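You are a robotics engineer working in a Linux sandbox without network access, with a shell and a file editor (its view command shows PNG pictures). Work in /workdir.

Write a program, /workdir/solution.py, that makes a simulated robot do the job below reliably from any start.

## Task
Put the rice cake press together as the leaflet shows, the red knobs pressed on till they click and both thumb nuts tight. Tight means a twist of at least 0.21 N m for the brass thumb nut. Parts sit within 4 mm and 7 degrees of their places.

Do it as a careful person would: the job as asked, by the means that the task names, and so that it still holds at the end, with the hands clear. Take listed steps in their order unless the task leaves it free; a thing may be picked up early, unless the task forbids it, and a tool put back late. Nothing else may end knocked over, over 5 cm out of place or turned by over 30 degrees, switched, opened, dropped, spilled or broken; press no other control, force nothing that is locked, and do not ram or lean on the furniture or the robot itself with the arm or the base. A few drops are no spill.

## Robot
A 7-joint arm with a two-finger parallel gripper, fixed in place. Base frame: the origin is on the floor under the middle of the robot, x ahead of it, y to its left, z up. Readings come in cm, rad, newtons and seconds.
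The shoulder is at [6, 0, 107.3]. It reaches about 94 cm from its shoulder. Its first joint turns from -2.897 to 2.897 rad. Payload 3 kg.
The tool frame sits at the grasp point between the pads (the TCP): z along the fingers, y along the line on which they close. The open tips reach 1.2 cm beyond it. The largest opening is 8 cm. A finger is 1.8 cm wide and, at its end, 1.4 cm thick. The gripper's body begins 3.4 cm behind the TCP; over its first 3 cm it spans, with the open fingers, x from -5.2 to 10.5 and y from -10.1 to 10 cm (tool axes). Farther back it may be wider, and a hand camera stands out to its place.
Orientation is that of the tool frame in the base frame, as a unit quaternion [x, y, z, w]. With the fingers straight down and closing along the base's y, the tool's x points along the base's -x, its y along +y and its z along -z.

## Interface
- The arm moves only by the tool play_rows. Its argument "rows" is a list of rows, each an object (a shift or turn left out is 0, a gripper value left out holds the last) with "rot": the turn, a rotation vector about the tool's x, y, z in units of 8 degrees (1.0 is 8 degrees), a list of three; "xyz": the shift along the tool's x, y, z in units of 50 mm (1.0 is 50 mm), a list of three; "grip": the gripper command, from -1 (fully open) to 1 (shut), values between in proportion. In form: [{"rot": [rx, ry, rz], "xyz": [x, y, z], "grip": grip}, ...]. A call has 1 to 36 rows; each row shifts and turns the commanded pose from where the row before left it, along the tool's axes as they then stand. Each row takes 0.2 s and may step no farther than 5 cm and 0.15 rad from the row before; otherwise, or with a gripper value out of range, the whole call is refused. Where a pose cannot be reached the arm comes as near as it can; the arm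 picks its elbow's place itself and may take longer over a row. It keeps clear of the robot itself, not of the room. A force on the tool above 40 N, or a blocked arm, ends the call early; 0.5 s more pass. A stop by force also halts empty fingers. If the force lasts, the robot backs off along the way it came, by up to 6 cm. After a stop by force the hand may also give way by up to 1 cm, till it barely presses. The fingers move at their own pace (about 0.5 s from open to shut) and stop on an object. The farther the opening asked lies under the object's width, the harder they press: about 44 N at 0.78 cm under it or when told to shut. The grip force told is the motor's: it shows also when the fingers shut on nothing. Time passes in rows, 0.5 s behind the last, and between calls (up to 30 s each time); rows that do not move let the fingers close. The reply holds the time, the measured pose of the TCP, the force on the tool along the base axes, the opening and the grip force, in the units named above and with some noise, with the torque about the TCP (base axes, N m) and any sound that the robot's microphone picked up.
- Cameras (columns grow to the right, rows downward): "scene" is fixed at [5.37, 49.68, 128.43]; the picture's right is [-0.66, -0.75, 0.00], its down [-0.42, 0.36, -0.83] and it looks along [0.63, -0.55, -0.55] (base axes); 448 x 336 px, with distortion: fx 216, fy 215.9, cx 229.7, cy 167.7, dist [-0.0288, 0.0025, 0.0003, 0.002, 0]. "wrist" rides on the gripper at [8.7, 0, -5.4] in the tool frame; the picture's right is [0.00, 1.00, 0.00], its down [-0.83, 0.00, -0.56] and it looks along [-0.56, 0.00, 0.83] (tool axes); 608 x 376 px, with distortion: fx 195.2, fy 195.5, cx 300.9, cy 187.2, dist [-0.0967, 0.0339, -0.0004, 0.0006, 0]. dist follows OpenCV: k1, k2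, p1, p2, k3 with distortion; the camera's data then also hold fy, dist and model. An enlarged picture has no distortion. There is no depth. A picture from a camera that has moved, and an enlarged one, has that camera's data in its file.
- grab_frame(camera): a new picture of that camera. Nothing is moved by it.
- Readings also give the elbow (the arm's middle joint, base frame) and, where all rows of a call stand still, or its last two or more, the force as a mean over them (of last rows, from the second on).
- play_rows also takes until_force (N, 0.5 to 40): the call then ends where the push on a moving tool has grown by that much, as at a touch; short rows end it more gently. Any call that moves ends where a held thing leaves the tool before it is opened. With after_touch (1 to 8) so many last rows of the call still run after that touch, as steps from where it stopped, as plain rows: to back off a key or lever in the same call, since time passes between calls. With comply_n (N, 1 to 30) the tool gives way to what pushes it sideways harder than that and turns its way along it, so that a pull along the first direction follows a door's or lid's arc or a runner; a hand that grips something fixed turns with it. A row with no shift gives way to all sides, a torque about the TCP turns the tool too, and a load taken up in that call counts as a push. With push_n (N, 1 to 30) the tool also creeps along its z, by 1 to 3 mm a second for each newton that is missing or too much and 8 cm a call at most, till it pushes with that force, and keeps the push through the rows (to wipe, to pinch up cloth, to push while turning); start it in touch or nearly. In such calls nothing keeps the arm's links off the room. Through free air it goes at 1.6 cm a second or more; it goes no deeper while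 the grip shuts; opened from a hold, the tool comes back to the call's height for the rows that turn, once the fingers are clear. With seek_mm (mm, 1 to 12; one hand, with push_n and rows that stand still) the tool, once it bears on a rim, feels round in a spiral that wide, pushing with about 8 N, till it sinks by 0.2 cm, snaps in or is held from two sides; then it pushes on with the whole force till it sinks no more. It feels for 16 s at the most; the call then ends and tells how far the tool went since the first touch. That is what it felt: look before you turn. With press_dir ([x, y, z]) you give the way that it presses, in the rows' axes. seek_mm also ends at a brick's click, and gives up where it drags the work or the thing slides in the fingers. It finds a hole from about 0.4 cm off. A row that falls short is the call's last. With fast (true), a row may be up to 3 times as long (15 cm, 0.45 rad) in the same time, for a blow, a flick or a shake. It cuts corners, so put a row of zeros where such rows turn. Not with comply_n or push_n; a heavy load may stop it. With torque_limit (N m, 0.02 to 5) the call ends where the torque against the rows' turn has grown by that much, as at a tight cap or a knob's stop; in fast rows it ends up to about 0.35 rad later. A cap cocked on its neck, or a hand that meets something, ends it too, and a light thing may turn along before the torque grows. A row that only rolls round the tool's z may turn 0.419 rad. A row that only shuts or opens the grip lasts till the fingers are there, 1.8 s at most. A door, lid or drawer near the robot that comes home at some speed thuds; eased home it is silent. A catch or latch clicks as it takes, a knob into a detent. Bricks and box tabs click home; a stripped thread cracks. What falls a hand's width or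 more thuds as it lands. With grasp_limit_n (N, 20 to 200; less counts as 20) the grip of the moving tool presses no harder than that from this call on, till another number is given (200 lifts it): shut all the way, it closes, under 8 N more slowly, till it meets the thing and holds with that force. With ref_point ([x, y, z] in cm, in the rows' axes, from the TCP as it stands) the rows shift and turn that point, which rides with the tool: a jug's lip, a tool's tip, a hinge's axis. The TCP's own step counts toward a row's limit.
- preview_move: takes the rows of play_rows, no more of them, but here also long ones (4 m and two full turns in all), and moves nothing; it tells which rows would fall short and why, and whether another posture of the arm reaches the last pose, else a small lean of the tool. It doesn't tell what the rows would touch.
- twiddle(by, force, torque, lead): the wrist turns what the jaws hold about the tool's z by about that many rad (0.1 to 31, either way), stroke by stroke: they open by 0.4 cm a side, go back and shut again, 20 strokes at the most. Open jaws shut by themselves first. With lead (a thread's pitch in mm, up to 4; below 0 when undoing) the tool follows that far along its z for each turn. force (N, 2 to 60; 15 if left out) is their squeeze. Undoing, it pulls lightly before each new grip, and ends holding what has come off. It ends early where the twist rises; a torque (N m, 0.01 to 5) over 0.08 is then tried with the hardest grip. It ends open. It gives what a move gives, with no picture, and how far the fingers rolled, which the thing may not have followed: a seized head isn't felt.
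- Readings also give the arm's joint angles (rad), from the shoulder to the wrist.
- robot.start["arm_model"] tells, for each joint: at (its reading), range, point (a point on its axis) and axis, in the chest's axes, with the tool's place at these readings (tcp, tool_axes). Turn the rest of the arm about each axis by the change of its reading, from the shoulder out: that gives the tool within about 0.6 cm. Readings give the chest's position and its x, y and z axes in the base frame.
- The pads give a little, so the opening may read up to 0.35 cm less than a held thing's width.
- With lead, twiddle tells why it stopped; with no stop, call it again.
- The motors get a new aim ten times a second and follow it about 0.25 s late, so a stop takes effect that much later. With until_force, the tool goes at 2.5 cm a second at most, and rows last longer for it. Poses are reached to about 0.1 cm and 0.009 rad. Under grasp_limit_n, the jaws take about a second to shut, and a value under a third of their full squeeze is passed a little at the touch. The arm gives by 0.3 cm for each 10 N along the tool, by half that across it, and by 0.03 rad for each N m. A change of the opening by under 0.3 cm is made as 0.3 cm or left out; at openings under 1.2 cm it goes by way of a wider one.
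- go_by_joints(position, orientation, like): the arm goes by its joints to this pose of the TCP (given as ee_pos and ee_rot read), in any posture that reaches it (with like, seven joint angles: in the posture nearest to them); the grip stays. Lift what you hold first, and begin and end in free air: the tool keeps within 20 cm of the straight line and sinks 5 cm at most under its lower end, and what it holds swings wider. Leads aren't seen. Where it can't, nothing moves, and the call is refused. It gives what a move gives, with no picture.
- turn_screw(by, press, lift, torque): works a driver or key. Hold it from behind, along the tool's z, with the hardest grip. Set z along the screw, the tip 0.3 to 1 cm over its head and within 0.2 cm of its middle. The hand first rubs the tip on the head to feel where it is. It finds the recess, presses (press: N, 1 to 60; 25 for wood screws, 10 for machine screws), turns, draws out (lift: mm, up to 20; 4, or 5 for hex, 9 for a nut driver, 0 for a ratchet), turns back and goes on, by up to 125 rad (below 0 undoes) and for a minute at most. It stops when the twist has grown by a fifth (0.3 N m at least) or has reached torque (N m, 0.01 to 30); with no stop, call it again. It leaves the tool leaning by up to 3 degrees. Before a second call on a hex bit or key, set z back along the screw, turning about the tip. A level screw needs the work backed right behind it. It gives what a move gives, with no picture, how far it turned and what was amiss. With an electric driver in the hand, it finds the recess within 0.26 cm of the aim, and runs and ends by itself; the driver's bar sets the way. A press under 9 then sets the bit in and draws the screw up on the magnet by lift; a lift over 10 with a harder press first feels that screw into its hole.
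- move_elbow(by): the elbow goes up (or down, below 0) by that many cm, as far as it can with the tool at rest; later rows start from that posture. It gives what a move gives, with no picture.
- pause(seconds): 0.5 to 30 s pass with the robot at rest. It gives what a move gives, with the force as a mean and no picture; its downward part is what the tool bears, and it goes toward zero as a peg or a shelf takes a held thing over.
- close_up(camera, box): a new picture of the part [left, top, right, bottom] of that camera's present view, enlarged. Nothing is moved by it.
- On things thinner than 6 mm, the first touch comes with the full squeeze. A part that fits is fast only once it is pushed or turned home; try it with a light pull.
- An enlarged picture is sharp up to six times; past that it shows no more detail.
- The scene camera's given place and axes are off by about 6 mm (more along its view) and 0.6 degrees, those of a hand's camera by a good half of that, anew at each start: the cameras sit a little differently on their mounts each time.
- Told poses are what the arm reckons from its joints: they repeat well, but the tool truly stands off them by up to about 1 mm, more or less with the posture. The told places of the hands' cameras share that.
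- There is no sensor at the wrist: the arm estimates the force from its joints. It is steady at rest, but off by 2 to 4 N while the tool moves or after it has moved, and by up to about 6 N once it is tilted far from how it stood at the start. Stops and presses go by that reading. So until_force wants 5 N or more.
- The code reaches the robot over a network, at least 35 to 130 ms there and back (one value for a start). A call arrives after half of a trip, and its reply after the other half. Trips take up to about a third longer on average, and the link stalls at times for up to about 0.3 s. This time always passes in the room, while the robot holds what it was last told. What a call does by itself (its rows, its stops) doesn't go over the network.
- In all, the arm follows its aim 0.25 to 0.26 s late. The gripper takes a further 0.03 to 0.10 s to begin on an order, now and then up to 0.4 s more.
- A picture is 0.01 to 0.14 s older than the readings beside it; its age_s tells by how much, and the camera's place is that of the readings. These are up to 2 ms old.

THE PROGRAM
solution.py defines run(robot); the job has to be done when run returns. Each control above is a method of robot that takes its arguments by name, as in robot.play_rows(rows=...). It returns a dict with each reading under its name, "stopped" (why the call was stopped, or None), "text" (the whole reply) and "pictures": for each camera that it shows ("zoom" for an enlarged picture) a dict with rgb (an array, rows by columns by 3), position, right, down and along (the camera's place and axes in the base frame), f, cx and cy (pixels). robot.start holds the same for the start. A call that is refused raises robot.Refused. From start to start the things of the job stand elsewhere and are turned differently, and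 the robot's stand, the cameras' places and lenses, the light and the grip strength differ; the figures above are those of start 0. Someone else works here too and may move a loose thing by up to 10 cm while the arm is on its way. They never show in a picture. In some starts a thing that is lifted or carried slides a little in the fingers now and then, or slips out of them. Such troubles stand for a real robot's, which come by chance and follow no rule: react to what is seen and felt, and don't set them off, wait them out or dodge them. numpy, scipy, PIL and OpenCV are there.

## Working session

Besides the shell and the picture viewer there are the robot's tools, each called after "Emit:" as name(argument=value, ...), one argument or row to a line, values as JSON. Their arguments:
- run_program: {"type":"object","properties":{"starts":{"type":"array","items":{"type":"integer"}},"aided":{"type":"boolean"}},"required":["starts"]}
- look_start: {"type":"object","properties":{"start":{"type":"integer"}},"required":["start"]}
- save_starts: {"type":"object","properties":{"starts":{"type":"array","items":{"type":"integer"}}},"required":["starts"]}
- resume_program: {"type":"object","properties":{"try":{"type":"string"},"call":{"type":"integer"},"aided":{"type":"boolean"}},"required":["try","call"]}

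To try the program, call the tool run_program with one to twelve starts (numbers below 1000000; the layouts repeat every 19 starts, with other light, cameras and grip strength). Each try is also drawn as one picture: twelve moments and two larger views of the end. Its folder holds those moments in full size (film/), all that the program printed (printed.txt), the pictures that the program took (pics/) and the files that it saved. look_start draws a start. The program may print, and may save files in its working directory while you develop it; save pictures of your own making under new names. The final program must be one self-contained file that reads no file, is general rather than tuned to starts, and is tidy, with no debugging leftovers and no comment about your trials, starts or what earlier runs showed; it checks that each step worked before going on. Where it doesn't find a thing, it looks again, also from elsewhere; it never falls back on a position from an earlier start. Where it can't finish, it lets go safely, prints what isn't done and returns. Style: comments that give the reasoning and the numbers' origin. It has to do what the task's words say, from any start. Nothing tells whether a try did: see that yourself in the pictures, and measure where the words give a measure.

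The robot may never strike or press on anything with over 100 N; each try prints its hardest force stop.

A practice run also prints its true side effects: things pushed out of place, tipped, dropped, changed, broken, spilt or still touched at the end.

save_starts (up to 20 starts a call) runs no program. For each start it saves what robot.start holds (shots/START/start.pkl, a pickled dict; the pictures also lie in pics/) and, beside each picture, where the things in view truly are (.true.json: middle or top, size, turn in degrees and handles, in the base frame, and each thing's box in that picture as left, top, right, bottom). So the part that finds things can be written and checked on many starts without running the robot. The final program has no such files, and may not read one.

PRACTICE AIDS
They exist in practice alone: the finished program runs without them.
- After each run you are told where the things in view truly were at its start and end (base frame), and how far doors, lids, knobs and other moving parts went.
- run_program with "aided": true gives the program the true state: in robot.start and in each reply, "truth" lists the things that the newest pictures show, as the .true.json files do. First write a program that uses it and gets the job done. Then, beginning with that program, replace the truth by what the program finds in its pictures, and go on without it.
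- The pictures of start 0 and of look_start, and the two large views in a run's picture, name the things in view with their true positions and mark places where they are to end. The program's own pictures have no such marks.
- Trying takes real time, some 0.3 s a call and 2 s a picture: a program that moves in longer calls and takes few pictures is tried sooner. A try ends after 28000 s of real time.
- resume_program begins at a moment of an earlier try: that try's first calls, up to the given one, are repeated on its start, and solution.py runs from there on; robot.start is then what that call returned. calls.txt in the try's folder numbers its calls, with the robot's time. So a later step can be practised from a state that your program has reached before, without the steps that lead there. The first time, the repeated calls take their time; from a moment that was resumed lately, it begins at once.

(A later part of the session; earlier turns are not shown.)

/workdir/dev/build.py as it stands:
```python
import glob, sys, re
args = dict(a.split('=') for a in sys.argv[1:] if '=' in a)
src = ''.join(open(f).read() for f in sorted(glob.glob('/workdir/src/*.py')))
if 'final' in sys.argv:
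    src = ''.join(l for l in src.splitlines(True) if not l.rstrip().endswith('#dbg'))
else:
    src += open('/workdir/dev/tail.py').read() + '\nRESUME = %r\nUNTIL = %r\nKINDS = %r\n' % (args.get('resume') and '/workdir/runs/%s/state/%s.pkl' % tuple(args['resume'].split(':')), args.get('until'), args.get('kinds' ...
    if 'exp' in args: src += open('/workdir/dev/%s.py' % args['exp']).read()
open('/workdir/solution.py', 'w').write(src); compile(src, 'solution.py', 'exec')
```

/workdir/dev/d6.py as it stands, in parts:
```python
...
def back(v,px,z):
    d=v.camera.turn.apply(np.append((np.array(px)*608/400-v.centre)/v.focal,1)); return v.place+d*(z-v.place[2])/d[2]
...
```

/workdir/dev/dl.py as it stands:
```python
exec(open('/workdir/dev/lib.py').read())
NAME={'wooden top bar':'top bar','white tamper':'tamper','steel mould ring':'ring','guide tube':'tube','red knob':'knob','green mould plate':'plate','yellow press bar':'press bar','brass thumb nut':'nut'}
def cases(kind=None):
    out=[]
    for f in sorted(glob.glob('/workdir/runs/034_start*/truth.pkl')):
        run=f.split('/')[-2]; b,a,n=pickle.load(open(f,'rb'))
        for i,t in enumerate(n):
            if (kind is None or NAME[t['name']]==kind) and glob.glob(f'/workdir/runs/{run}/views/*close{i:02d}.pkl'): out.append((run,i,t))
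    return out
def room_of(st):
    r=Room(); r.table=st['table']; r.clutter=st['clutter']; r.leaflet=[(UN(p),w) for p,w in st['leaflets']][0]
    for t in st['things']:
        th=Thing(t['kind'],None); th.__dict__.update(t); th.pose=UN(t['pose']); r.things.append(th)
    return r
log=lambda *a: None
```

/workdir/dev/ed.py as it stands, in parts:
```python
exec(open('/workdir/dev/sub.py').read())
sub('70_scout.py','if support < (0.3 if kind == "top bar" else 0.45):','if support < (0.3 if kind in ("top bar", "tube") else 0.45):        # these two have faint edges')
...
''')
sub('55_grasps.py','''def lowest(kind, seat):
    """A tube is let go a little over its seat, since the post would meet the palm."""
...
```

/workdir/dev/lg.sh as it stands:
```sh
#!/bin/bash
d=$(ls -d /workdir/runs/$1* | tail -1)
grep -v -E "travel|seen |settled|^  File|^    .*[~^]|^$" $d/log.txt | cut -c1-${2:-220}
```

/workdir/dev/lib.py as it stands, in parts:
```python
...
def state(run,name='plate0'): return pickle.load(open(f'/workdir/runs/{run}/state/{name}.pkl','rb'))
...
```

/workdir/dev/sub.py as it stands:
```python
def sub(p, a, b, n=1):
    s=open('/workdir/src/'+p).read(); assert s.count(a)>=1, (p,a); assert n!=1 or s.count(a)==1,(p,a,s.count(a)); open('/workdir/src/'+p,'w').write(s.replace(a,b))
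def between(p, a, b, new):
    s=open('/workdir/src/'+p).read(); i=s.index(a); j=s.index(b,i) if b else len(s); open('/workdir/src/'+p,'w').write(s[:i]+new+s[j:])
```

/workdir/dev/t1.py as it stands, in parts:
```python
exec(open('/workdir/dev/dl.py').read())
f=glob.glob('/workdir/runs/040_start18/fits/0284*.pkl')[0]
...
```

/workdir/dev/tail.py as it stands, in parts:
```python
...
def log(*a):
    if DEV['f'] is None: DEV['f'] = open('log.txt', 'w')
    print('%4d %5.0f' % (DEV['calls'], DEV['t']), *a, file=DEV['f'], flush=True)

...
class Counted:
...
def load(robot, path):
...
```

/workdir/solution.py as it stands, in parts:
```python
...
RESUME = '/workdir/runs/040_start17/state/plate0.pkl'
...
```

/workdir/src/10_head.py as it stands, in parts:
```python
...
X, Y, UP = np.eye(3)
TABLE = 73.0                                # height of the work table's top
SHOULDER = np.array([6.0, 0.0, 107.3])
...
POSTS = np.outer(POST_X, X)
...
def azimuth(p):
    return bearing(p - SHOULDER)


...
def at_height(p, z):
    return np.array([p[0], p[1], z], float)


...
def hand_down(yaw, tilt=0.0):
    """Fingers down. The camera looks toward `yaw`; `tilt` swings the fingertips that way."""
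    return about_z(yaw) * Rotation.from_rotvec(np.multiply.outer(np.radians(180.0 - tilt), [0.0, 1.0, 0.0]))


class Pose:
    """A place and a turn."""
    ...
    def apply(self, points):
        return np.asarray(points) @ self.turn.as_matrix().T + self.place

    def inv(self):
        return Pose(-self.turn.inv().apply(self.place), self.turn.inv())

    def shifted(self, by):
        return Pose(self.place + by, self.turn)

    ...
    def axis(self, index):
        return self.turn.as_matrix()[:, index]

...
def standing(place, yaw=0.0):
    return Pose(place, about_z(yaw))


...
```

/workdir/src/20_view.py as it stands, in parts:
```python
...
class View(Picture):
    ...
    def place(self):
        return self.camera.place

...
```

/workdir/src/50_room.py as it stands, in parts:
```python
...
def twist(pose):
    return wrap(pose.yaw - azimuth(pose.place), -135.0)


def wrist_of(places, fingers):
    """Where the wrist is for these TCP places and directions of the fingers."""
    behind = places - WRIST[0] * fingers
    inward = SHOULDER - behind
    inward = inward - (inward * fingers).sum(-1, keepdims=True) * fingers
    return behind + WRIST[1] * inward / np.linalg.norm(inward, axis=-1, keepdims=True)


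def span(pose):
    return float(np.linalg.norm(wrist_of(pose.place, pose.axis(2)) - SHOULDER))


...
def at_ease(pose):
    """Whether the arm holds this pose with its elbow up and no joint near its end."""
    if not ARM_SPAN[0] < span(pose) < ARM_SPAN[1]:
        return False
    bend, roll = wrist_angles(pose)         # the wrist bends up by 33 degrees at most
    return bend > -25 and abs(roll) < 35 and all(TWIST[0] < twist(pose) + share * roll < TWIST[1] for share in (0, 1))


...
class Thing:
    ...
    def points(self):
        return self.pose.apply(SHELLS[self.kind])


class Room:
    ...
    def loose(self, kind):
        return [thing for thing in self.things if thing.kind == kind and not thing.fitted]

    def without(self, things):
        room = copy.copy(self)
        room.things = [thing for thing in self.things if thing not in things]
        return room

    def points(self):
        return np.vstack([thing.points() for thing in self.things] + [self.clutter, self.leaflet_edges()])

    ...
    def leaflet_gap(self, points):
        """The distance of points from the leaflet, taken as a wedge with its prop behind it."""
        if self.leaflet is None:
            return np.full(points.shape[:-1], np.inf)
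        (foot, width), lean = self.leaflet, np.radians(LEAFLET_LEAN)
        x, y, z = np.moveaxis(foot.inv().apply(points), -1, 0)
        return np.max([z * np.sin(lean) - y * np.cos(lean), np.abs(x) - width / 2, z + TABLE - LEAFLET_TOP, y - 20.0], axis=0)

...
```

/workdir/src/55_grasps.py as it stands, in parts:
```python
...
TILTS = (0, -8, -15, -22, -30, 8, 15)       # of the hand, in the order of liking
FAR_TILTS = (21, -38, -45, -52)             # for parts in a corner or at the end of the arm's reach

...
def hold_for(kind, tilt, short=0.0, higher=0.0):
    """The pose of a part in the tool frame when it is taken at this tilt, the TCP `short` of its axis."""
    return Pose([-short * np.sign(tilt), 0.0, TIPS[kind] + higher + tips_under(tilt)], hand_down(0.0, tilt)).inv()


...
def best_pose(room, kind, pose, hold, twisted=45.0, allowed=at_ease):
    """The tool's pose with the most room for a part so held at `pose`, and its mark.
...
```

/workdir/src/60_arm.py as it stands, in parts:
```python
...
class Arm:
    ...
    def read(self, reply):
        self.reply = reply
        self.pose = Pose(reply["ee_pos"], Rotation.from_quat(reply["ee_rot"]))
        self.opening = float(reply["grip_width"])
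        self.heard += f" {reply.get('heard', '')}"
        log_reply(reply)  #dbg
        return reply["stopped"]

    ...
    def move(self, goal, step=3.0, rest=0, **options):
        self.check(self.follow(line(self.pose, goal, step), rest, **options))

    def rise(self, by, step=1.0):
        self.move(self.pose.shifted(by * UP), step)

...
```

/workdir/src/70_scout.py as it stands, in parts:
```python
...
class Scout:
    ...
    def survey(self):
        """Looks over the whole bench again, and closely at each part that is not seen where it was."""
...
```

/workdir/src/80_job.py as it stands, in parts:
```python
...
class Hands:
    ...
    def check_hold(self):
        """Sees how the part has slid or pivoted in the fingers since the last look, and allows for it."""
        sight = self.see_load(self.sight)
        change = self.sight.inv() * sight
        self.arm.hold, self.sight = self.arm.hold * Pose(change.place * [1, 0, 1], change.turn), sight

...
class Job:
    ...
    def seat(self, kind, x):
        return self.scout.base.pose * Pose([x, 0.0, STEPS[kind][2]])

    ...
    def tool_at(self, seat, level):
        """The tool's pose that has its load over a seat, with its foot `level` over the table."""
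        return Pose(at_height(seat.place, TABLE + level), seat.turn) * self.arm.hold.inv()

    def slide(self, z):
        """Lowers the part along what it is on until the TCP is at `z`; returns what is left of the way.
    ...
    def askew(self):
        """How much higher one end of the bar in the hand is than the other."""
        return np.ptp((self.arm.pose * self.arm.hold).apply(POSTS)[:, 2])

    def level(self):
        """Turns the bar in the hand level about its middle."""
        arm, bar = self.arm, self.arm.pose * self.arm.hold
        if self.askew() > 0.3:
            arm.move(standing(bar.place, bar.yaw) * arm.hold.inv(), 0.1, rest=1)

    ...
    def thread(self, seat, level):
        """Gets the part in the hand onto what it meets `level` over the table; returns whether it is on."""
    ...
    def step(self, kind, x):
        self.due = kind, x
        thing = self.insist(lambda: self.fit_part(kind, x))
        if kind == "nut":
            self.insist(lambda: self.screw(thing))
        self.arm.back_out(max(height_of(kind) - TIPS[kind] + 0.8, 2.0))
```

```bash
cd /workdir; cat dev/fk.py; for s in 0 15; do grep -n -B3 -A3 "leant" runs/040_start$s/log.txt | cut -c1-260 | head -16; done; sed -n '/CLEAR tamper/,+14p' runs/040_start9/log.txt | grep -v seen | cut -c1-200
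```

```text
import pickle,numpy as np,glob
from scipy.spatial.transform import Rotation as R
np.set_printoptions(suppress=True,precision=2,linewidth=200)
S0=pickle.load(open(sorted(glob.glob('/workdir/shots/0/start.pkl'))[0],'rb')); AM=S0['arm_model']
if __name__=='__main__': print(AM)
def fk(q,AM=AM):
    P=np.array(AM['point']+[AM['tcp']],float); A=np.array(AM['axis']+AM['tool_axes'],float)
    for i,d in enumerate(np.array(q)-AM['at']):
        r=R.from_rotvec(A[i]/np.linalg.norm(A[i])*d); P[i+1:]=P[i]+r.apply(P[i+1:]-P[i]); A[i+1:]=r.apply(A[i+1:])
    return P+[0,0,107.29],A
if __name__=='__main__':
    for q,tcp,posts in (([-0.24,1.34,-0.29,0.78,0.49,0.83,-0.58],[83.89,-29.35,76.64],[(75,-19.6,89.2)]),([-0.53,1.26,0.28,0.9,-0.41,0.64,-2.93],[85.03,-31.73,79.76],[(71.0,-17.1,89.2)])):
        P,A=fk(q); print(P[-1],tcp); print(P[3],P[4],A[4],A[5])
        for p in posts:
            d=np.array(p)-P[4]; print('along',d@A[4],'y5',d@A[5],'x5',d@np.cross(A[5],A[4]))
468- 464   798 travel [ 83.83 -29.42  76.79] 21 15 floor 76.8 q [-0.14  1.02 -0.44  0.91  0.38  1.27 -0.49]
469- 466   800 last look [ 0.04 -0.05  0.  ] 1.0
470- 466   800 settled 0 0.031
471: 467   803    !  [84.05, -29.39, 75.29] [-0.8, -0.8, 0.6] 3.34 {'the forearm leant on something, up to 19 N': ''}
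472- 467   803 TROUBLE the fingers met something on the way to the knob [ 84.05 -29.39  75.29] 3.34
473: 468   804    !  [84.02, -29.39, 75.29] [-0.9, -0.4, 1.0] 4.35 {'the forearm leant on something, up to 19 N': ''}
474: 469   806    !  [83.89, -29.35, 76.64] [-1.1, -0.9, -1.2] 4.35 {'the forearm leant on something, up to 18 N': ''}
475- 469   806 travel [ 60.21 -41.74 106.58] 128 -24 floor 81.1 q [-0.24  1.34 -0.29  0.78  0.49  0.83 -0.58]
476- 471   811 travel [ 60.21 -19.74 106.58] 110 -24 floor 106.6 q [-0.16  0.33 -0.48  1.77 -0.26  0.85 -2.02]
477- 473   814 travel [ 60.21   2.26 106.58] 88 -24 floor 106.6 q [ 0.1   0.05 -0.36  2.06 -0.47  0.98 -1.56]
--
489- 481   832 travel [ 83.81 -29.44  76.79] 21 15 floor 76.8 q [-0.25  1.   -0.23  0.89  0.2   1.27 -0.43]
490- 483   835 last look [ 0.05 -0.01  0.  ] 1.0
491- 483   835 settled 0 0.066
492: 484   837    !  [84.21, -29.45, 75.54] [-0.9, -1.4, 0.0] 3.34 {'the forearm leant on something, up to 24 N': ''}
493- 484   837 TROUBLE the fingers met something on the way to the knob [ 84.21 -29.45  75.54] 3.34
360- 326   553 travel [ 85.01 -31.78  82.35] 178 -22 floor 82.3 q [-0.57  0.97  0.35  0.95 -0.36  0.88 -2.97]
361- 328   555 last look [0.02 0.04 0.  ] 0.85
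362- 328   555 settled 0 0.014
363: 329   559    !  [85.31, -31.91, 79.13] [0.2, -0.3, -2.1] 3.04 {'the forearm leant on something, up to 33 N': '', 'hardest press of base, trunk or arm so far': '33 N'}
364- 329   559 TROUBLE the fingers met something on the way to the tamper [ 85.31 -31.91  79.13] 3.04
365: 330   561    !  [85.41, -31.94, 79.31] [0.3, -0.2, -2.2] 4.03 {'the forearm leant on something, up to 38 N': '', 'hardest press of base, trunk or arm so far': '38 N'}
366: 331   562    !  [85.03, -31.73, 79.76] [1.8, -1.2, -3.1] 4.03 {'the forearm leant on something, up to 38 N': '', 'hardest press of base, trunk or arm so far': '38 N'}
367- 331   562 travel [ 64.03 -29.81 106.22] 115 -24 floor 82.8 q [-0.53  1.26  0.28  0.9  -0.41  0.64 -2.93]
368- 332   565    !  [64.09, -29.95, 106.34] [0.0, -1.6, -0.6] 4.03 {'hardest press of base, trunk or arm so far': '38 N'}
369- 333   565 travel [ 65.02  -7.83 106.22] 95 -24 floor 106.2 q [-0.32  0.26 -0.07  1.8  -0.45  0.98 -1.69]
--
393- 344   593    !  [85.02, -31.88, 82.38] [-0.6, -0.9, -1.8] 2.99 {'hardest press of base, trunk or arm so far': '38 N'}
394- 345   593 last look [0.01 0.02 0.  ] 0.87
395- 345   593 settled 0 0.077
396: 346   596    !  [85.26, -32.15, 78.94] [0.2, -0.2, -0.6] 2.99 {'the forearm leant on something, up to 31 N': '', 'hardest press of base, trunk or arm so far': '38 N'}
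397- 346   596 TROUBLE the fingers met something on the way to the tamper [ 85.26 -32.15  78.94] 2.99
 241   369 CLEAR tamper tamper [80.97 45.78 73.  ]
 241   369 travel [79.26 44.74 98.4 ] 185 -22 floor 88.2 q [ 0.9   0.8  -0.13  1.5   0.12  0.85  0.79]
 244   379 located tamper [80.94 45.76 73.  ] 0.0 0.97
 244   379 grasp tamper 185 -38 70.6
 244   379 travel [80.94 45.76 82.4 ] 185 -38 floor 88.4 q [ 0.32  1.03  0.45  0.88 -0.42  0.92 -3.09]
 246   383 last look [-0.05  0.04  0.  ] 0.94
 246   383 settled 0 0.062
 247   386    !  [80.94, 45.89, 77.94] [-0.4, -1.5, 0.2] 3.0 {'the forearm leant on something, up to 28 N': ''}
 248   387    !  [80.88, 45.77, 77.87] [-1.4, -2.1, 0.8] 3.0 {'the forearm leant on something, up to 12 N': ''}
 248   387 settled 1 0.056
 249   389    !  [80.85, 45.77, 77.88] [-1.1, -1.6, 2.6] 1.7 {'the forearm leant on something, up to 10 N': ''}
```

```bash
cd /workdir; sed -n '/CLEAR tamper/,+24p' runs/040_start9/log.txt | grep -v seen | tail -9| cut -c1-200; grep -c leant runs/040_start*/log.txt runs/033*/log.txt | grep -v ":0"; cat > /tmp/s9.py <<'EOF'
import sys; sys.path.insert(0,'/workdir/dev')
exec(open('/workdir/dev/dl.py').read())
def rep(run,name,tool):
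    r=room_of(state(run,name)); pts=r.points(); f=tool.axis(2); w=wrist_of(tool.place,f); back=(SHOULDER-w)/np.linalg.norm(SHOULDER-w); left=np.cross(f,w-tool.place)/8.8
    up=np.cross(back,left); up/=np.linalg.norm(up)
    for n,b in dict(w=w,b7=w+7*back,b14=w+14*back,l=w+7*left,lb=w+7*left+8*back).items():
        d,i=cKDTree(pts).query(b); print(run,n,round(d,1),round(float(r.leaflet_gap(b)),1),pts[i],'left,back,up',((pts[i]-w)@np.array([left,back,up]).T).round(1))
def tl(p,tw,t): p=np.array(p); return Pose(p,hand_down(azimuth(p)+tw,t))
rep('040_start9','tamper3',tl([80.94,45.89,77.94],185,-38))
rep('040_start0','knob3',tl([84.05,-29.39,75.29],21,15))
rep('040_start15','tamper3',tl([85.31,-31.91,79.13],178,-22))
EOF
python3 /tmp/s9.py
```

```text
 249   389    !  [80.85, 45.77, 77.88] [-1.1, -1.6, 2.6] 1.7 {'the forearm leant on something, up to 10 N': ''}
 249   389 gripped tamper 1.7 37.5
 250   389 hold tamper [0.   0.03 0.07] 0.0 0.62 1.7 
 251   390    !  [80.84, 45.72, 79.16] [0.8, -2.6, 2.0] 1.7 {'the forearm leant on something, up to 8 N': ''}
 252   390 hold tamper [ 0. -0.  0.] 0.0 0.58 1.7 
 252   390 travel [70.41 33.3  78.88] -74 -38 floor 93.9 q [ 0.34  1.37  0.35  0.87 -0.54  0.3  -3.  ]
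 253   398    !  [71.99, 37.66, 94.0] [0.8, 0.5, -0.1] 1.7 {'the forearm leant on something, up to 6 N': ''}
 256   412 aside tamper [70.36 33.35 73.  ] 0.07 tilt -38 -38 lean 0 q [ 0.43  1.2  -0.19  0.94  0.79  1.41  0.85]
 258   416 travel [70.36 33.35 98.4 ] -56 0 floor 82.5 q [ 0.44  1.1  -0.19  1.01  0.77  1.44  0.87]
runs/040_start0/log.txt:22
runs/040_start15/log.txt:19
runs/040_start9/log.txt:5
runs/033_start9/log.txt:5
040_start9 w 7.1 22.3 [64.116 42.385 89.2  ] left,back,up [ 6.3 -3.2 -0.6]
040_start9 b7 12.0 29.1 [64.116 42.385 89.2  ] left,back,up [ 6.3 -3.2 -0.6]
040_start9 b14 18.3 36.0 [52.29  28.324 74.2  ] left,back,up [-1.4  9.7 17.8]
040_start9 l 3.2 21.2 [63.835 42.669 89.2  ] left,back,up [ 6.7 -3.1 -0.5]
040_start9 lb 11.2 29.1 [63.835 42.669 89.2  ] left,back,up [ 6.7 -3.1 -0.5]
040_start0 w 8.1 24.9 [ 74.501 -19.798  89.2  ] left,back,up [ 6.5 -1.9  4.4]
040_start0 b7 11.9 31.5 [ 74.501 -19.798  89.2  ] left,back,up [ 6.5 -1.9  4.4]
040_start0 b14 17.7 38.1 [ 74.501 -19.798  89.2  ] left,back,up [ 6.5 -1.9  4.4]
040_start0 l 4.8 22.9 [ 74.488 -19.398  89.2  ] left,back,up [ 6.9 -1.7  4.5]
040_start0 lb 10.7 30.4 [ 74.488 -19.398  89.2  ] left,back,up [ 6.9 -1.7  4.5]
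040_start15 w 10.1 20.5 [ 71.13  -17.555  89.2  ] left,back,up [8.  1.5 6.1]
040_start15 b7 11.3 26.7 [ 70.792 -17.339  89.2  ] left,back,up [8.  1.9 6.1]
040_start15 b14 15.7 32.8 [ 70.792 -17.339  89.2  ] left,back,up [8.  1.9 6.1]
040_start15 l 6.3 17.4 [ 71.485 -17.37   89.2  ] left,back,up [8.3 1.3 6. ]
040_start15 lb 8.7 24.4 [ 70.81 -16.94  89.2 ] left,back,up [8.4 2.  6.1]
```

```bash
cd /workdir; cat > /tmp/s9.py <<'EOF'
import sys; sys.path.insert(0,'/workdir/dev')
exec(open('/workdir/dev/dl.py').read())
r=room_of(state('040_start9','tamper3')); thing=r.loose('tamper')[0]; rr=r.without([thing])
for tilt in (21,28,34,40,48,56,-26,-30,-34,-38,-45,-52,-60):
    out=[]
    for short,higher in ((0,0),(0,1.9),(0.6,1.9),(0.6,2.8)):
        g,m=best_pose(rr,'tamper',thing.pose,hold_for('tamper',tilt,short,higher),45,at_a_stretch)
        out.append(None if g is None else (round(m,2),round(twist(g)),round(span(g),1),at_ease(g)))
    print(tilt,out)
EOF
python3 /tmp/s9.py
```

```text
21 [None, None, None, None]
28 [None, (-1.26, 11, 71.7, False), (0.15, 23, 71.6, False), (1.02, 23, 71.5, True)]
34 [(-2.58, 23, 71.6, False), (0.12, 29, 71.6, False), (1.38, 35, 71.5, False), (1.5, 35, 71.4, True)]
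40 [(-0.65, 35, 71.7, False), (0.85, 35, 71.3, np.False_), (1.5, 41, 71.5, np.False_), (1.5, 35, 70.6, np.False_)]
48 [(-0.1, 41, 71.7, False), (1.5, 41, 71.2, np.False_), (1.5, 41, 70.8, np.False_), (1.5, 35, 70.0, np.False_)]
56 [(-1.65, -1, 70.4, True), (0.25, 35, 70.2, np.False_), (0.25, 35, 69.8, np.False_), (1.15, 35, 69.5, np.False_)]
-26 [None, None, (-0.19, 197, 71.7, False), (0.69, 197, 71.6, False)]
-30 [(-3.46, 191, 71.8, False), (-1.03, 197, 71.6, False), (-0.14, 203, 71.3, False), (0.72, 203, 71.1, False)]
-34 [(-3.07, 155, 71.8, False), (-1.68, 197, 70.9, False), (-1.43, 197, 70.4, False), (-0.62, 197, 70.2, False)]
-38 [(-2.85, 155, 71.3, True), (-2.18, 197, 70.4, False), (-1.82, 197, 69.9, False), (-1.1, 197, 69.7, False)]
-45 [(-1.89, 173, 70.2, True), (-1.78, 167, 69.8, np.False_), (-1.24, 166, 69.2, np.False_), (-1.19, 166, 69.0, np.False_)]
-52 [(-1.39, 179, 70.2, True), (-1.31, 179, 69.6, True), (-0.71, 179, 69.0, True), (-0.71, 179, 68.8, True)]
-60 [(0.52, 215, 70.7, np.False_), (1.39, 215, 70.1, np.False_), (1.5, 215, 69.7, np.False_), (1.5, 215, 69.4, np.False_)]
```

```bash
cd /workdir; python3 - <<'EOF'
exec(open('/workdir/dev/sub.py').read())
sub('55_grasps.py','FAR_TILTS = (21, -38, -45, -52)             #','FAR_TILTS = (21, 28, 34, -38, -45, -52)     #')
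EOF
cat > dev/e5.py <<'EOF'
def run(robot):
    robot = Counted(robot); job = load(robot, RESUME)
    thing = job.room.loose('plate')[0]; thing.pose = job.seat('plate', 0).shifted(6.9 * UP); thing.fitted = True; job.begun = thing
    job.step('plate', 0.0)
EOF
python3 dev/build.py resume=040_start17:plate0 exp=e5; (cd dev; python3 sim.py 0 6 7 8 9 > /tmp/simA.txt 2>&1 &  python3 sim.py 11 14 15 16 17 > /tmp/simB.txt 2>&1; wait); cat /tmp/simA.txt /tmp/simB.txt | cut -c1-400
```

```text
0 (ring t0 s71.3 tw131 h1.2 o0.0) (ring t-30 s71.7 tw176 h1.5 o0.6) (tamper t-45 s71.2 tw179 h5.2 o0.6) (knob t-22 s66.8 tw187 h0.3 o0.0) (knob t28 s71.4 tw56 h0.3 o0.0) 11s
6 EARLY:knob (knob t-8 s71.0 tw173 h0.3 o0.0) (knob t28 s71.4 tw18 h0.3 o0.0) 5s
7 EARLY:nut (nut t15 s69.7 tw-101 h0.5 o0.5) 9s
8 EARLY:knob EARLY:knob (knob t21 s71.5 tw36 h0.3 o0.0) 6s
9 EARLY:knob (knob t-22 s66.8 tw152 h0.3 o0.0) (tamper t34 s71.4 tw34 h5.2 o0.6) (tube t-15 s70.8 tw177 h9.2 o0.0) (tube t-15 s71.0 tw179 h9.2 o0.0) 13s
11 (ring t-22 s71.7 tw164 h1.2 o1.1) (nut t-30 s71.5 tw121 h0.5 o0.0) 10s
14 (tamper t-8 s71.2 tw135 h3.3 o0.0) (tamper t15 s70.7 tw32 h3.3 o0.0) (knob t15 s71.4 tw94 h0.3 o0.0) 7s
15 (ring t-30 s70.1 tw137 h1.2 o0.0) (ring t-22 s71.3 tw176 h1.2 o0.0) (tamper t34 s69.8 tw33 h3.3 o0.0) 5s
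16 (ring t15 s71.4 tw15 h1.2 o0.0) (knob t-22 s68.7 tw38 h0.3 o0.0) 13s
17 (ring t-30 s70.8 tw157 h1.2 o1.1) 6s
```

Emit:
resume_program(
  try="040_start17",
  call=51,
)

```text
start 17: the program ran to its end; ended at 116 s after 22 calls; force stops 0; side effects: none; picture: runs/043_start17/film.png
truly, at the start (base frame, cm): press base middle [73.2, 5.0, 81.1], turned -93.0 degrees; green mould plate middle [60.2, 6.8, 73.5], turned -95.0 degrees; yellow press bar middle [51.7, 4.6, 73.6], turned -87.0 degrees; wooden top bar middle [44.0, 4.8, 73.6], turned -89.0 degrees; steel mould ring middle [54.9, 44.9, 74.2], turned -86.0 degrees; white tamper middle [58.6, -22.0, 76.7], turned 100.0 degrees; steel mould ring middle [50.8, 27.4, 74.2], turned -146.0 degrees; white tamper middle [68.5, -24.8, 76.7], turned -141.0 degrees; steel mould ring middle [86.7, 32.7, 74.2], turned -52.0 degrees; white tamper middle [53.1, -29.1, 76.7], turned -58.0 degrees; steel mould ring middle [64.2, 29.1, 74.2], turned -166.0 degrees; white tamper middle [81.8, -24.8, 76.7], turned 68.0 degrees; guide tube middle [74.3, 37.9, 79.4], turned -102.0 degrees; guide tube middle [73.1, 32.1, 79.4], turned -102.0 degrees; red knob middle [67.3, -16.9, 73.9], turned 147.0 degrees; red knob middle [41.7, -15.8, 73.9], turned -128.0 degrees
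truly, at the end (base frame, cm): press base middle [73.1, 5.0, 81.1], turned -93.0 degrees; green mould plate middle [73.2, 4.9, 74.8], turned -93.0 degrees; yellow press bar middle [51.7, 4.6, 73.6], turned -87.0 degrees; wooden top bar middle [44.0, 4.8, 73.6], turned -89.0 degrees; steel mould ring middle [54.9, 44.9, 74.2], turned -86.0 degrees; white tamper middle [58.6, -22.0, 76.7], turned 100.0 degrees; steel mould ring middle [50.8, 27.4, 74.2], turned -146.0 degrees; white tamper middle [68.5, -24.8, 76.7], turned -141.0 degrees; steel mould ring middle [86.7, 32.7, 74.2], turned -52.0 degrees; white tamper middle [53.1, -29.1, 76.7], turned -58.0 degrees; steel mould ring middle [64.2, 29.1, 74.2], turned -166.0 degrees; white tamper middle [81.8, -24.8, 76.7], turned 68.0 degrees; guide tube middle [73.1, 32.1, 79.4], turned -102.0 degrees; red knob middle [67.3, -16.9, 73.9], turned 147.0 degrees; red knob middle [41.7, -15.8, 73.9], turned -128.0 degrees; red knob middle [62.0, -27.9, 73.9], turned 150.0 degrees
```

```bash
cd /workdir; dev/lg.sh 043_start17 150 | head -70
```

```text
  23    89 after plate [ 0.   -0.07  6.9 ] 0.93 4.2
  23    89 REGRIP plate
  25    91 last look [ 0.   -0.03  0.  ] 0.97
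  30    98 gripped plate 5.98 31.4
  31    98 hold plate [-0.    0.01  0.03] -0.2 0.96 5.98 
  33   101    ! stopped in row 3: the force on the tool changed by as much as was aske [73.17, 4.92, 82.81] [-3.3, 1.1, -0.2] 5.98 {}
  34   102    ! stopped in row 3: the force on the tool changed by as much as was aske [73.17, 4.92, 82.81] [-2.9, 1.8, 0.1] 5.98 {}
  34   102 home plate 7.15 [-2.9, 1.8, 0.1]
  35   102 hold plate [ 0. -0. -0.] 0.0 0.95 5.98 
  37   104 hold plate [ 0.   -0.   -0.01] 0.0 0.94 5.98 
  39   106 hold plate [ 0.    0.   -0.01] 0.0 0.94 5.98 
  39   106 LEVELLED 0.01 [73.2   4.78 83.95] [-2.0, 0.2, -4.7]
  41   112 home plate -0.01 [-0.7, -0.6, -1.6]
  43   114 after plate [-0.   -0.02 -0.05] 0.87 -0.1
```

```bash
cd /workdir; python3 - <<'EOF'
exec(open('/workdir/dev/sub.py').read())
J='80_job.py'
between(J,"    def askew(self):","    def thread(self, seat, level):",'''    def level(self):
        """Turns the bar in the hand level about its higher end."""
        arm, bar = self.arm, self.arm.pose * self.arm.hold
        ends = bar.apply(POSTS)[:, 2]
        log("level", round(np.ptp(ends), 2), arm.reply["force"])  #dbg
        if np.ptp(ends) > 0.3:
            arm.move(standing(at_height(bar.place, ends.max()), bar.yaw) * arm.hold.inv(), 0.15, rest=1)

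    def slide_bar(self, seat):
        """Takes a bar down its posts. If one end lags, the bar pivots between the pads and wedges at
        about 4 degrees; it comes free when it is turned back."""
        home = seat.place[2] - TABLE
        for _ in range(6):
            self.slide(self.tool_at(seat, home + 0.4).place[2])
            left = self.slide(self.tool_at(seat, home - 0.05).place[2])
            log("home", self.arm.load.kind, round(left, 2), self.arm.reply["force"])  #dbg
            if left < 0.3:
                return
            for _ in range(2):
                self.hands.check_hold()
                self.level()

''')
EOF
python3 dev/build.py resume=040_start17:plate0 exp=e5
```

```text
(no output)
```

Emit:
resume_program(
  try="040_start17",
  call=51,
)

```text
start 17: the program ran to its end; ended at 114 s after 19 calls; force stops 0; side effects: none; picture: runs/044_start17/film.png
truly, at the start (base frame, cm): press base middle [73.2, 5.0, 81.1], turned -93.0 degrees; green mould plate middle [60.2, 6.8, 73.5], turned -95.0 degrees; yellow press bar middle [51.7, 4.6, 73.6], turned -87.0 degrees; wooden top bar middle [44.0, 4.8, 73.6], turned -89.0 degrees; steel mould ring middle [54.9, 44.9, 74.2], turned -86.0 degrees; white tamper middle [58.6, -22.0, 76.7], turned 100.0 degrees; steel mould ring middle [50.8, 27.4, 74.2], turned -146.0 degrees; white tamper middle [68.5, -24.8, 76.7], turned -141.0 degrees; steel mould ring middle [86.7, 32.7, 74.2], turned -52.0 degrees; white tamper middle [53.1, -29.1, 76.7], turned -58.0 degrees; steel mould ring middle [64.2, 29.1, 74.2], turned -166.0 degrees; white tamper middle [81.8, -24.8, 76.7], turned 68.0 degrees; guide tube middle [74.3, 37.9, 79.4], turned -102.0 degrees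; guide tube middle [73.1, 32.1, 79.4], turned -102.0 degrees; red knob middle [67.3, -16.9, 73.9], turned 147.0 degrees; red knob middle [41.7, -15.8, 73.9], turned -128.0 degrees
truly, at the end (base frame, cm): press base middle [73.2, 5.0, 81.1], turned -93.0 degrees; green mould plate middle [73.2, 4.9, 74.8], turned -93.0 degrees; yellow press bar middle [51.7, 4.6, 73.6], turned -87.0 degrees; wooden top bar middle [44.0, 4.8, 73.6], turned -89.0 degrees; steel mould ring middle [54.9, 44.9, 74.2], turned -86.0 degrees; white tamper middle [58.6, -22.0, 76.7], turned 100.0 degrees; steel mould ring middle [50.8, 27.4, 74.2], turned -146.0 degrees; white tamper middle [68.5, -24.8, 76.7], turned -141.0 degrees; steel mould ring middle [86.7, 32.7, 74.2], turned -52.0 degrees; white tamper middle [53.1, -29.1, 76.7], turned -58.0 degrees; steel mould ring middle [64.2, 29.1, 74.2], turned -166.0 degrees; white tamper middle [81.8, -24.8, 76.7], turned 68.0 degrees; guide tube middle [73.1, 32.1, 79.4], turned -102.0 degrees; red knob middle [67.3, -16.9, 73.9], turned 147.0 degrees; red knob middle [41.7, -15.8, 73.9], turned -128.0 degrees; red knob middle [62.0, -27.9, 73.9], turned 150.0 degrees
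```

```bash
cd /workdir; dev/lg.sh 044_start17 150 | tail -n +6 | head -40;  dev/lg.sh 040_start16 150 | grep -E "=====" | tail -3; dev/lg.sh 040_start18 150 | grep -E "=====|TROUBLE|inspect" | tail -12;  python3 dev/build.py resume=040_start18:nut1
```

```text
  32   100    ! stopped in row 4: the force on the tool changed by as much as was aske [73.18, 4.92, 82.54] [-5.2, -0.1, -2.3] 5.98 {}
  33   101    ! stopped in row 3: the force on the tool changed by as much as was aske [73.19, 4.92, 82.54] [-4.0, 0.0, -2.2] 5.98 {}
  33   101 home plate 6.91 [-4.0, 0.0, -2.2]
  34   101 hold plate [-0.  0.  0.] 0.0 0.93 5.98 
  34   101 level 2.2 [-4.0, 0.0, -2.2]
  36   104 hold plate [ 0.   -0.   -0.01] 0.5 0.93 5.98 
  36   104 level 0.28 [0.4, 0.5, -2.1]
  38   110 home plate 0.02 [-0.4, 1.0, 1.2]
  40   112 after plate [ 0.   -0.1  -0.06] 0.82 -0.1
 295   514 ===== tube1
 320   556 ===== pressbar0
 354   612 ===== knob0
1317  3166 inspect nut [13.9 62.1 73.8] 0.0 -> [14.15 62.16 73.76] lean 180 0.77
1329  3198 inspect nut [16.3 58.5 73.8] 0.0 -> [16.5  58.68 73.76] lean 180 0.8
1342  3237 inspect nut [14.4 62.3 73.8] 0.0 -> [14.29 62.83 73.77] lean 179 0.81
1342  3237 TROUBLE the hand cannot get at any nut [-0.35 55.38 83.75] 7.97
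1364  3273 inspect nut [14.3 62.7 73.8] 0.0 -> [14.28 62.82 73.79] lean 180 0.81
1376  3306 inspect nut [16.4 59.2 73.8] 0.0 -> [16.57 59.43 73.76] lean 180 0.79
1389  3345 inspect nut [14.5 63.1 73.8] 0.0 -> [14.66 62.96 73.75] lean 180 0.79
1401  3378 inspect nut [15.7 58.9 73.7] 0.0 -> [15.94 58.83 73.77] lean 180 0.81
1414  3417 inspect nut [13.8 62.5 73.8] 0.0 -> [14.11 62.17 73.78] lean 179 0.81
1426  3450 inspect nut [16.2 58.5 73.8] 0.0 -> [16.89 57.62 73.77] lean 179 0.82
1439  3490 inspect nut [14.8 61.3 73.8] 0.0 -> [15.38 60.62 73.77] lean 179 0.8
1439  3490 TROUBLE the hand cannot get at any nut [ 0.05 54.45 83.73] 8.0
```

Emit:
resume_program(
  try="040_start18",
  call=583,
)

```text
start 18: the program ran to its end; ended at 1439 s after 108 calls; force stops 0; side effects: none; picture: runs/045_start18/film.png
truly, at the start (base frame, cm): press base middle [42.7, 53.1, 81.1], turned -38.0 degrees; green mould plate middle [34.1, 42.8, 73.5], turned -46.0 degrees; yellow press bar middle [36.1, 31.2, 73.6], turned -46.0 degrees; wooden top bar middle [21.9, 36.0, 73.6], turned -46.0 degrees; steel mould ring middle [4.8, 50.8, 74.2], turned -164.0 degrees; white tamper middle [43.8, 12.0, 76.7], turned 50.0 degrees; steel mould ring middle [6.5, 63.1, 74.2], turned -102.0 degrees; white tamper middle [48.4, 27.2, 76.7], turned 121.0 degrees; steel mould ring middle [9.5, 79.5, 74.2], turned 64.0 degrees; white tamper middle [61.5, 14.9, 76.7], turned -83.0 degrees; steel mould ring middle [-1.4, 59.0, 74.2], turned -135.0 degrees; white tamper middle [68.3, 33.6, 76.7], turned 109.0 degrees; guide tube middle [21.9, 76.5, 79.4], turned -47.0 degrees; guide tube middle [26.0, 72.1, 79.4], turned -47.0 degrees; red knob middle [83.1, 28.8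, 73.9], turned 86.0 degrees; red knob middle [78.9, 38.1, 73.9], turned 115.0 degrees
truly, at the end (base frame, cm): press base middle [42.7, 53.0, 81.1], turned -38.0 degrees; green mould plate middle [42.7, 53.1, 74.8], turned -38.0 degrees; yellow press bar middle [42.8, 53.2, 79.9], turned -38.0 degrees; wooden top bar middle [42.7, 53.1, 86.4], turned -38.0 degrees; steel mould ring middle [34.7, 59.5, 75.5], turned -159.0 degrees; white tamper middle [34.7, 59.5, 78.0], turned 78.0 degrees; steel mould ring middle [45.3, 51.0, 75.5], turned -157.0 degrees; white tamper middle [40.1, 55.2, 78.0], turned 149.0 degrees; steel mould ring middle [50.7, 46.9, 75.5], turned -58.0 degrees; white tamper middle [45.4, 51.1, 78.0], turned -42.0 degrees; steel mould ring middle [40.1, 55.2, 75.5], turned 151.0 degrees; white tamper middle [50.7, 47.0, 78.0], turned -132.0 degrees; guide tube middle [54.7, 43.7, 80.5], turned -86.0 degrees; guide tube middle [30.8, 62.5, 80.5], turned -57.0 degrees; red knob middle [50.7, 47.0, 81.5], turned 66.0 degrees; red knob middle [45.4, 51.1, 81.5], turned 47.0 degrees
```

```bash
cd /workdir; dev/lg.sh 045_start18 170 | grep -v -E "stopped in|hold " | head -60
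```

```text
 583  1112 ===== nut1
 583  1112 CLEAR nut nut [14.48 54.86 74.56]
 591  1125 inspect nut [14.5 54.9 73.8] 0.0 -> [14.47 54.87 73.77] lean 180 0.8
 591  1125 grasp nut 104 30 51.8
 593  1136 last look [0.   0.03 0.  ] 0.56
 599  1143 gripped nut 2.9 39.2
 603  1156 aside nut [ 4.74 72.82 73.  ] 0.64 tilt -45 -45 lean 105 q [ 0.96  1.17  0.62  1.47 -2.37  0.15 -1.48]
 613  1173 inspect nut [ 4.7 72.8 73.8] 0.0 -> [ 4.24 73.04 74.38] lean 88 0.83
 613  1173 CLEAR nut nut [ 4.32 72.25 74.35]
 621  1186 inspect nut [ 4.2 73.  74.4] 0.0 -> [ 4.21 73.05 74.36] lean 90 0.84
 621  1186 grasp nut 185 15 71.1
 623  1195 last look [ 0.   -0.04  0.  ] 0.43
 627  1201 gripped nut 2.7 39.3
 631  1212 aside nut [ 4.74 72.82 73.  ] 0.59 tilt -45 -45 lean 30 q [ 1.05  1.13  0.53  1.44 -2.46  0.11 -1.29]
 641  1229 inspect nut [ 4.7 72.8 73.8] 0.0 -> [ 4.67 72.71 73.72] lean 3 0.9
 643  1235 located nut [ 4.69 72.71 73.  ] 0.0 0.73
 643  1235 grasp nut 83 0 65.0
 645  1237 last look [ 0.   -0.04  0.  ] 0.95
 648  1242 gripped nut 2.87 39.4
 652  1249 measured post [54.62 43.75 73.  ] [0.01 0.03] 0.98 from [ 0.4 -0.5 12. ]
 652  1249 aim nut 88 0 1.5
 660  1260 home nut 0.0 0.8 [0.9, 0.5, -0.2]
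 662  1262 after nut [ 0.   -0.01  0.69] 0.55 0.0
 663  1262 after nut [-0.   -0.01  0.68] 0.52 0.0
 664  1327    !  [54.59, 43.64, 89.14] [0.3, 0.6, -0.5] 4.47 {'fingers rolled': 19.548, 'strokes': 7}
 665  1327 after nut [ 0.   -0.04  0.36] 0.69 0.0
 668  1389    !  [54.6, 43.64, 88.76] [0.2, -0.1, -1.7] 4.44 {'fingers rolled': 15.533, 'strokes': 6}
 669  1389 after nut [-0.   -0.04  0.04] 0.61 0.0
 672  1416    ! the twist at the wrist rose to the torque asked for [54.64, 43.66, 88.62] [0.9, -0.5, -0.2] 4.44 {'fingers rolled': 2.478, 'strokes': 3}
 673  1416 after nut [ 0.   -0.11 -0.07] 0.62 0.0
 689  1436 twist [-0.24, -0.07, -0.06, -0.1, 0.21, 0.13, 0.41, 0.45]
 690  1437 DONE
 691  1439 real 626 cpu 27
```

```bash
cd /workdir; ls runs | tail -4; dev/lg.sh 040_start16 150 | sed -n '/===== knob0/,$p' | grep -E "TROUBLE|inspect|CLEAR|aside|DRAG|=====|gripped" | head -12; dev/lg.sh 040_start0 150 | grep "=====" | tail -1;  dev/lg.sh 040_start15 150 | grep "=====" | tail -1
```

```text
042_start17
043_start17
044_start17
045_start18
 354   612 ===== knob0
 361   625 gripped knob 2.08 40.0
 364   631 TROUBLE the knob slipped out [51.31 30.   88.05] 0.0
 383   662 inspect knob [46.7 31.2 74. ] 0.0 -> [46.74 31.24 73.9 ] lean 180 0.96
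 383   662 CLEAR knob knob [46.73 31.23 74.85]
 391   675 inspect knob [46.7 31.2 73.9] 0.0 -> [46.74 31.24 73.88] lean 180 0.98
 395   689 gripped knob 2.05 40.3
 396   690 TROUBLE there is no free spot on the table [46.47 31.11 76.08] 2.05
 397   693 TROUBLE there is no free spot on the table [46.48 31.12 78.13] 2.05
 398   697 TROUBLE there is no free spot on the table [46.47 31.13 80.22] 2.05
 399   700 TROUBLE there is no free spot on the table [46.44 31.13 82.16] 2.05
 400   703 TROUBLE there is no free spot on the table [46.45 31.12 84.16] 2.05
 462   791 ===== knob3
 324   545 ===== tamper3
```

```bash
cd /workdir; cat > dev/e6.py <<'EOF'
_load = load
def load(robot, path):
    job = _load(robot, path); job.arm.rise(3.0); job.scout.survey(); return job
EOF
python3 dev/build.py resume=040_start16:knob0 until=knob1 exp=e6
```

```text
(no output)
```

Emit:
resume_program(
  try="040_start16",
  call=383,
)

```text
start 16: the program ran to its end; ended at 869 s after 107 calls; force stops 0; side effects: none; picture: runs/046_start16/film.png
truly, at the start (base frame, cm): press base middle [47.0, 43.6, 81.1], turned -44.0 degrees; green mould plate middle [41.0, 35.0, 73.5], turned 134.0 degrees; yellow press bar middle [34.9, 29.8, 73.6], turned -48.0 degrees; wooden top bar middle [22.6, 31.7, 73.6], turned -47.0 degrees; steel mould ring middle [4.8, 67.1, 74.2], turned -131.0 degrees; white tamper middle [75.3, 29.0, 76.7], turned 136.0 degrees; steel mould ring middle [10.2, 57.6, 74.2], turned -146.0 degrees; white tamper middle [61.6, 8.1, 76.7], turned -149.0 degrees; steel mould ring middle [16.6, 70.6, 74.2], turned 123.0 degrees; white tamper middle [66.4, 24.7, 76.7], turned 151.0 degrees; steel mould ring middle [36.7, 78.0, 74.2],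 turned -152.0 degrees; white tamper middle [70.4, 14.9, 76.7], turned -38.0 degrees; guide tube middle [27.4, 69.0, 79.4], turned -48.0 degrees; guide tube middle [31.5, 64.6, 79.4], turned -48.0 degrees; red knob middle [64.7, 38.4, 73.9], turned -11.0 degrees; red knob middle [52.3, 51.4, 73.9], turned -178.0 degrees
truly, at the end (base frame, cm): press base middle [47.0, 43.6, 81.1], turned -44.0 degrees; green mould plate middle [46.9, 43.7, 74.8], turned 136.0 degrees; yellow press bar middle [47.0, 43.7, 79.9], turned -44.0 degrees; wooden top bar middle [22.6, 31.7, 73.6], turned -47.0 degrees; steel mould ring middle [44.5, 46.1, 75.5], turned -163.0 degrees; white tamper middle [54.2, 36.6, 78.0], turned 56.0 degrees; steel mould ring middle [39.7, 50.8, 75.5], turned -137.0 degrees; white tamper middle [39.8, 50.7, 78.0], turned 52.0 degrees; steel mould ring middle [49.4, 41.3, 75.5], turned 85.0 degrees; white tamper middle [44.4, 46.1, 78.0], turned 167.0 degrees; steel mould ring middle [54.3, 36.6, 75.5], turned 152.0 degrees; white tamper middle [49.4, 41.3, 78.0], turned 1.0 degrees; guide tube middle [57.9, 33.0, 80.5], turned -91.0 degrees; guide tube middle [36.1, 54.3, 80.5], turned -57.0 degrees; red knob middle [64.7, 38.4, 73.9], turned -11.0 degrees; red knob middle [39.8, 50.7, 81.5], turned -48.0 degrees
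```

```bash
cd /workdir; dev/lg.sh 046_start16 170 | grep -v -E "stopped in|hold " | head -40; python3 dev/build.py resume=040_start0:knob3 until=topbar0
```

```text
 365   678 slab base [0.67]
 365   678 slab top bar [0.72, 0.72]
 373   693 inspect knob [46.8 31.3 74. ] 0.0 -> [46.75 31.23 73.89] lean 180 0.98
 373   693 ===== knob0
 373   693 CLEAR knob knob [46.74 31.23 74.84]
 381   706 inspect knob [46.7 31.2 73.9] 0.0 -> [46.74 31.24 73.91] lean 179 0.97
 381   706 grasp knob 3 21 39.0
 383   715 last look [-0.   -0.04  0.  ] 0.74
 386   720 gripped knob 2.05 40.1
 390   738 aside knob [77.37 18.78 73.  ] 0.48 tilt -46 -46 lean 114 q [ 0.67  1.17 -0.62  1.67 -0.51 -0.45 -2.1 ]
 400   754 inspect knob [77.4 18.8 74. ] 0.0 -> [77.24 18.76 74.03] lean 90 0.98
 400   754 CLEAR knob knob [76.29 18.65 74.02]
 408   767 inspect knob [77.2 18.8 74. ] 0.0 -> [77.26 18.76 74.02] lean 89 0.94
 408   767 grasp knob 173 14 71.2
 410   775 last look [ 0.   -0.02  0.  ] 0.96
 415   782 gripped knob 2.05 39.9
 419   791 aside knob [77.37 18.78 73.  ] 0.6 tilt -45 -45 lean 30 q [ 0.55  1.09 -0.39  1.71 -0.24 -0.4  -2.53]
 429   808 inspect knob [77.4 18.8 74. ] 0.0 -> [77.15 18.96 73.95] lean 1 1.0
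 431   817 located knob [52.29 51.4  73.  ] 0.0 0.98
 431   817 grasp knob 180 -8 59.1
 433   821 last look [-0.02 -0.01  0.  ] 0.97
 437   826 gripped knob 2.11 40.2
 442   842 measured pin [39.71 50.66 74.3 ] [ 0.04 -0.07] 1.0 from [-0.1 -0.1 11.9]
 442   842 aim knob -59 -8 0.4
 454   857 home knob 0.0 0.21 [0.3, -1.8, 7.1]
 455   860 press 10.0 82.29 [-0.8, -1.3, 9.6]
 456   862 press 15.0 82.26 [-0.9, -2.2, 14.1]
 457   864    !  [39.81, 50.76, 82.16] [-2.3, -3.3, 18.7] 2.11 {'heard': 'snap'}
 457   864 press 20.0 82.16 [-2.3, -3.3, 18.7]
 460   867 after knob [0.   0.01 0.02] 0.78 0.0
 461   869 ===== knob1
 461   869 real 237 cpu 31
```

Emit:
resume_program(
  try="040_start0",
  call=462,
)

```text
start 0: the program ran to its end; ended at 862 s after 42 calls; force stops 0; side effects: none; picture: runs/047_start0/film.png
truly, at the start (base frame, cm): press base middle [74.3, -4.4, 81.1], turned -88.0 degrees; green mould plate middle [63.3, -2.3, 73.5], turned 90.0 degrees; yellow press bar middle [55.6, -3.2, 73.6], turned -87.0 degrees; wooden top bar middle [49.5, -6.3, 73.6], turned -93.0 degrees; steel mould ring middle [59.6, 19.5, 74.2], turned 40.0 degrees; white tamper middle [61.1, -39.2, 76.7], turned -6.0 degrees; steel mould ring middle [63.3, 28.6, 74.2], turned -111.0 degrees; white tamper middle [71.8, -28.2, 76.7], turned 154.0 degrees; steel mould ring middle [91.1, 22.9, 74.2], turned -116.0 degrees; white tamper middle [84.1, -45.0, 76.7], turned 47.0 degrees; steel mould ring middle [74.4, 40.1, 74.2], turned -28.0 degrees; white tamper middle [54.1, -35.7, 76.7], turned 32.0 degrees; guide tube middle [78.9, 28.2, 79.4], turned -93.0 degrees; guide tube middle [78.6, 22.2, 79.4], turned -93.0 degrees; red knob middle [83.9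, -29.5, 73.9], turned -8.0 degrees; red knob middle [61.4, -22.4, 73.9], turned -23.0 degrees
truly, at the end (base frame, cm): press base middle [74.3, -4.4, 81.1], turned -88.0 degrees; green mould plate middle [74.4, -4.4, 74.8], turned 92.0 degrees; yellow press bar middle [74.4, -4.4, 79.9], turned -88.0 degrees; wooden top bar middle [49.5, -6.3, 73.6], turned -93.0 degrees; steel mould ring middle [74.1, 5.8, 75.5], turned 138.0 degrees; white tamper middle [74.3, -1.0, 78.0], turned 28.0 degrees; steel mould ring middle [74.3, -1.0, 75.5], turned -137.0 degrees; white tamper middle [74.6, -7.8, 78.0], turned 174.0 degrees; steel mould ring middle [74.7, -14.7, 75.5], turned 60.0 degrees; white tamper middle [74.7, -14.7, 78.0], turned -60.0 degrees; steel mould ring middle [74.6, -7.9, 75.5], turned -60.0 degrees; white tamper middle [74.1, 5.8, 78.0], turned 58.0 degrees; guide tube middle [74.9, -19.6, 80.5], turned -128.0 degrees; guide tube middle [73.9, 10.8, 80.5], turned -103.0 degrees; red knob middle [74.7, -14.7, 81.5], turned 0.0 degrees; red knob middle [74.1, 5.8, 81.5], turned 39.0 degrees
```

```bash
cd /workdir; dev/lg.sh 047_start0 170 | grep -v -E "stopped in|hold " | head -40; python3 dev/build.py resume=040_start15:tamper3 until=tube0
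```

```text
 462   791 ===== knob3
 462   791 CLEAR knob knob [ 83.84 -29.42  73.  ]
 465   800 located knob [ 83.79 -29.42  73.  ] 0.0 1.0
 465   800 grasp knob 57 28 71.4
 467   804 last look [ 0.   -0.07  0.  ] 0.75
 470   809 gripped knob 2.1 44.0
 475   816 aside knob [ 74.65 -35.45  73.  ] 0.09 tilt 28 28 lean 0 q [-0.55  1.14 -0.01  1.16  0.68  0.82 -1.75]
 479   824 located knob [ 74.66 -35.39  73.  ] 0.0 1.0
 479   824 grasp knob 159 -8 67.2
 481   827 last look [-0.03 -0.    0.  ] 1.0
 484   832 gripped knob 2.1 44.0
 488   838 measured pin [ 74.66 -14.7   74.3 ] [-0.02 -0.11] 0.98 from [ 0.   0.  11.9]
 488   838 aim knob 146 -8 0.4
 497   850 home knob 0.0 0.2 [-2.8, 2.1, 9.3]
 498   852 press 10.0 82.28 [-0.3, 0.7, 11.3]
 499   855 press 15.0 82.27 [-1.5, 0.0, 14.8]
 500   857    !  [74.84, -14.73, 82.16] [-3.7, 1.7, 20.2] 2.1 {'heard': 'snap'}
 500   857 press 20.0 82.16 [-3.7, 1.7, 20.2]
 503   860 after knob [ 0.   -0.04 -0.02] 1.0 0.0
 504   862 ===== topbar0
 504   862 real 177 cpu 5
```

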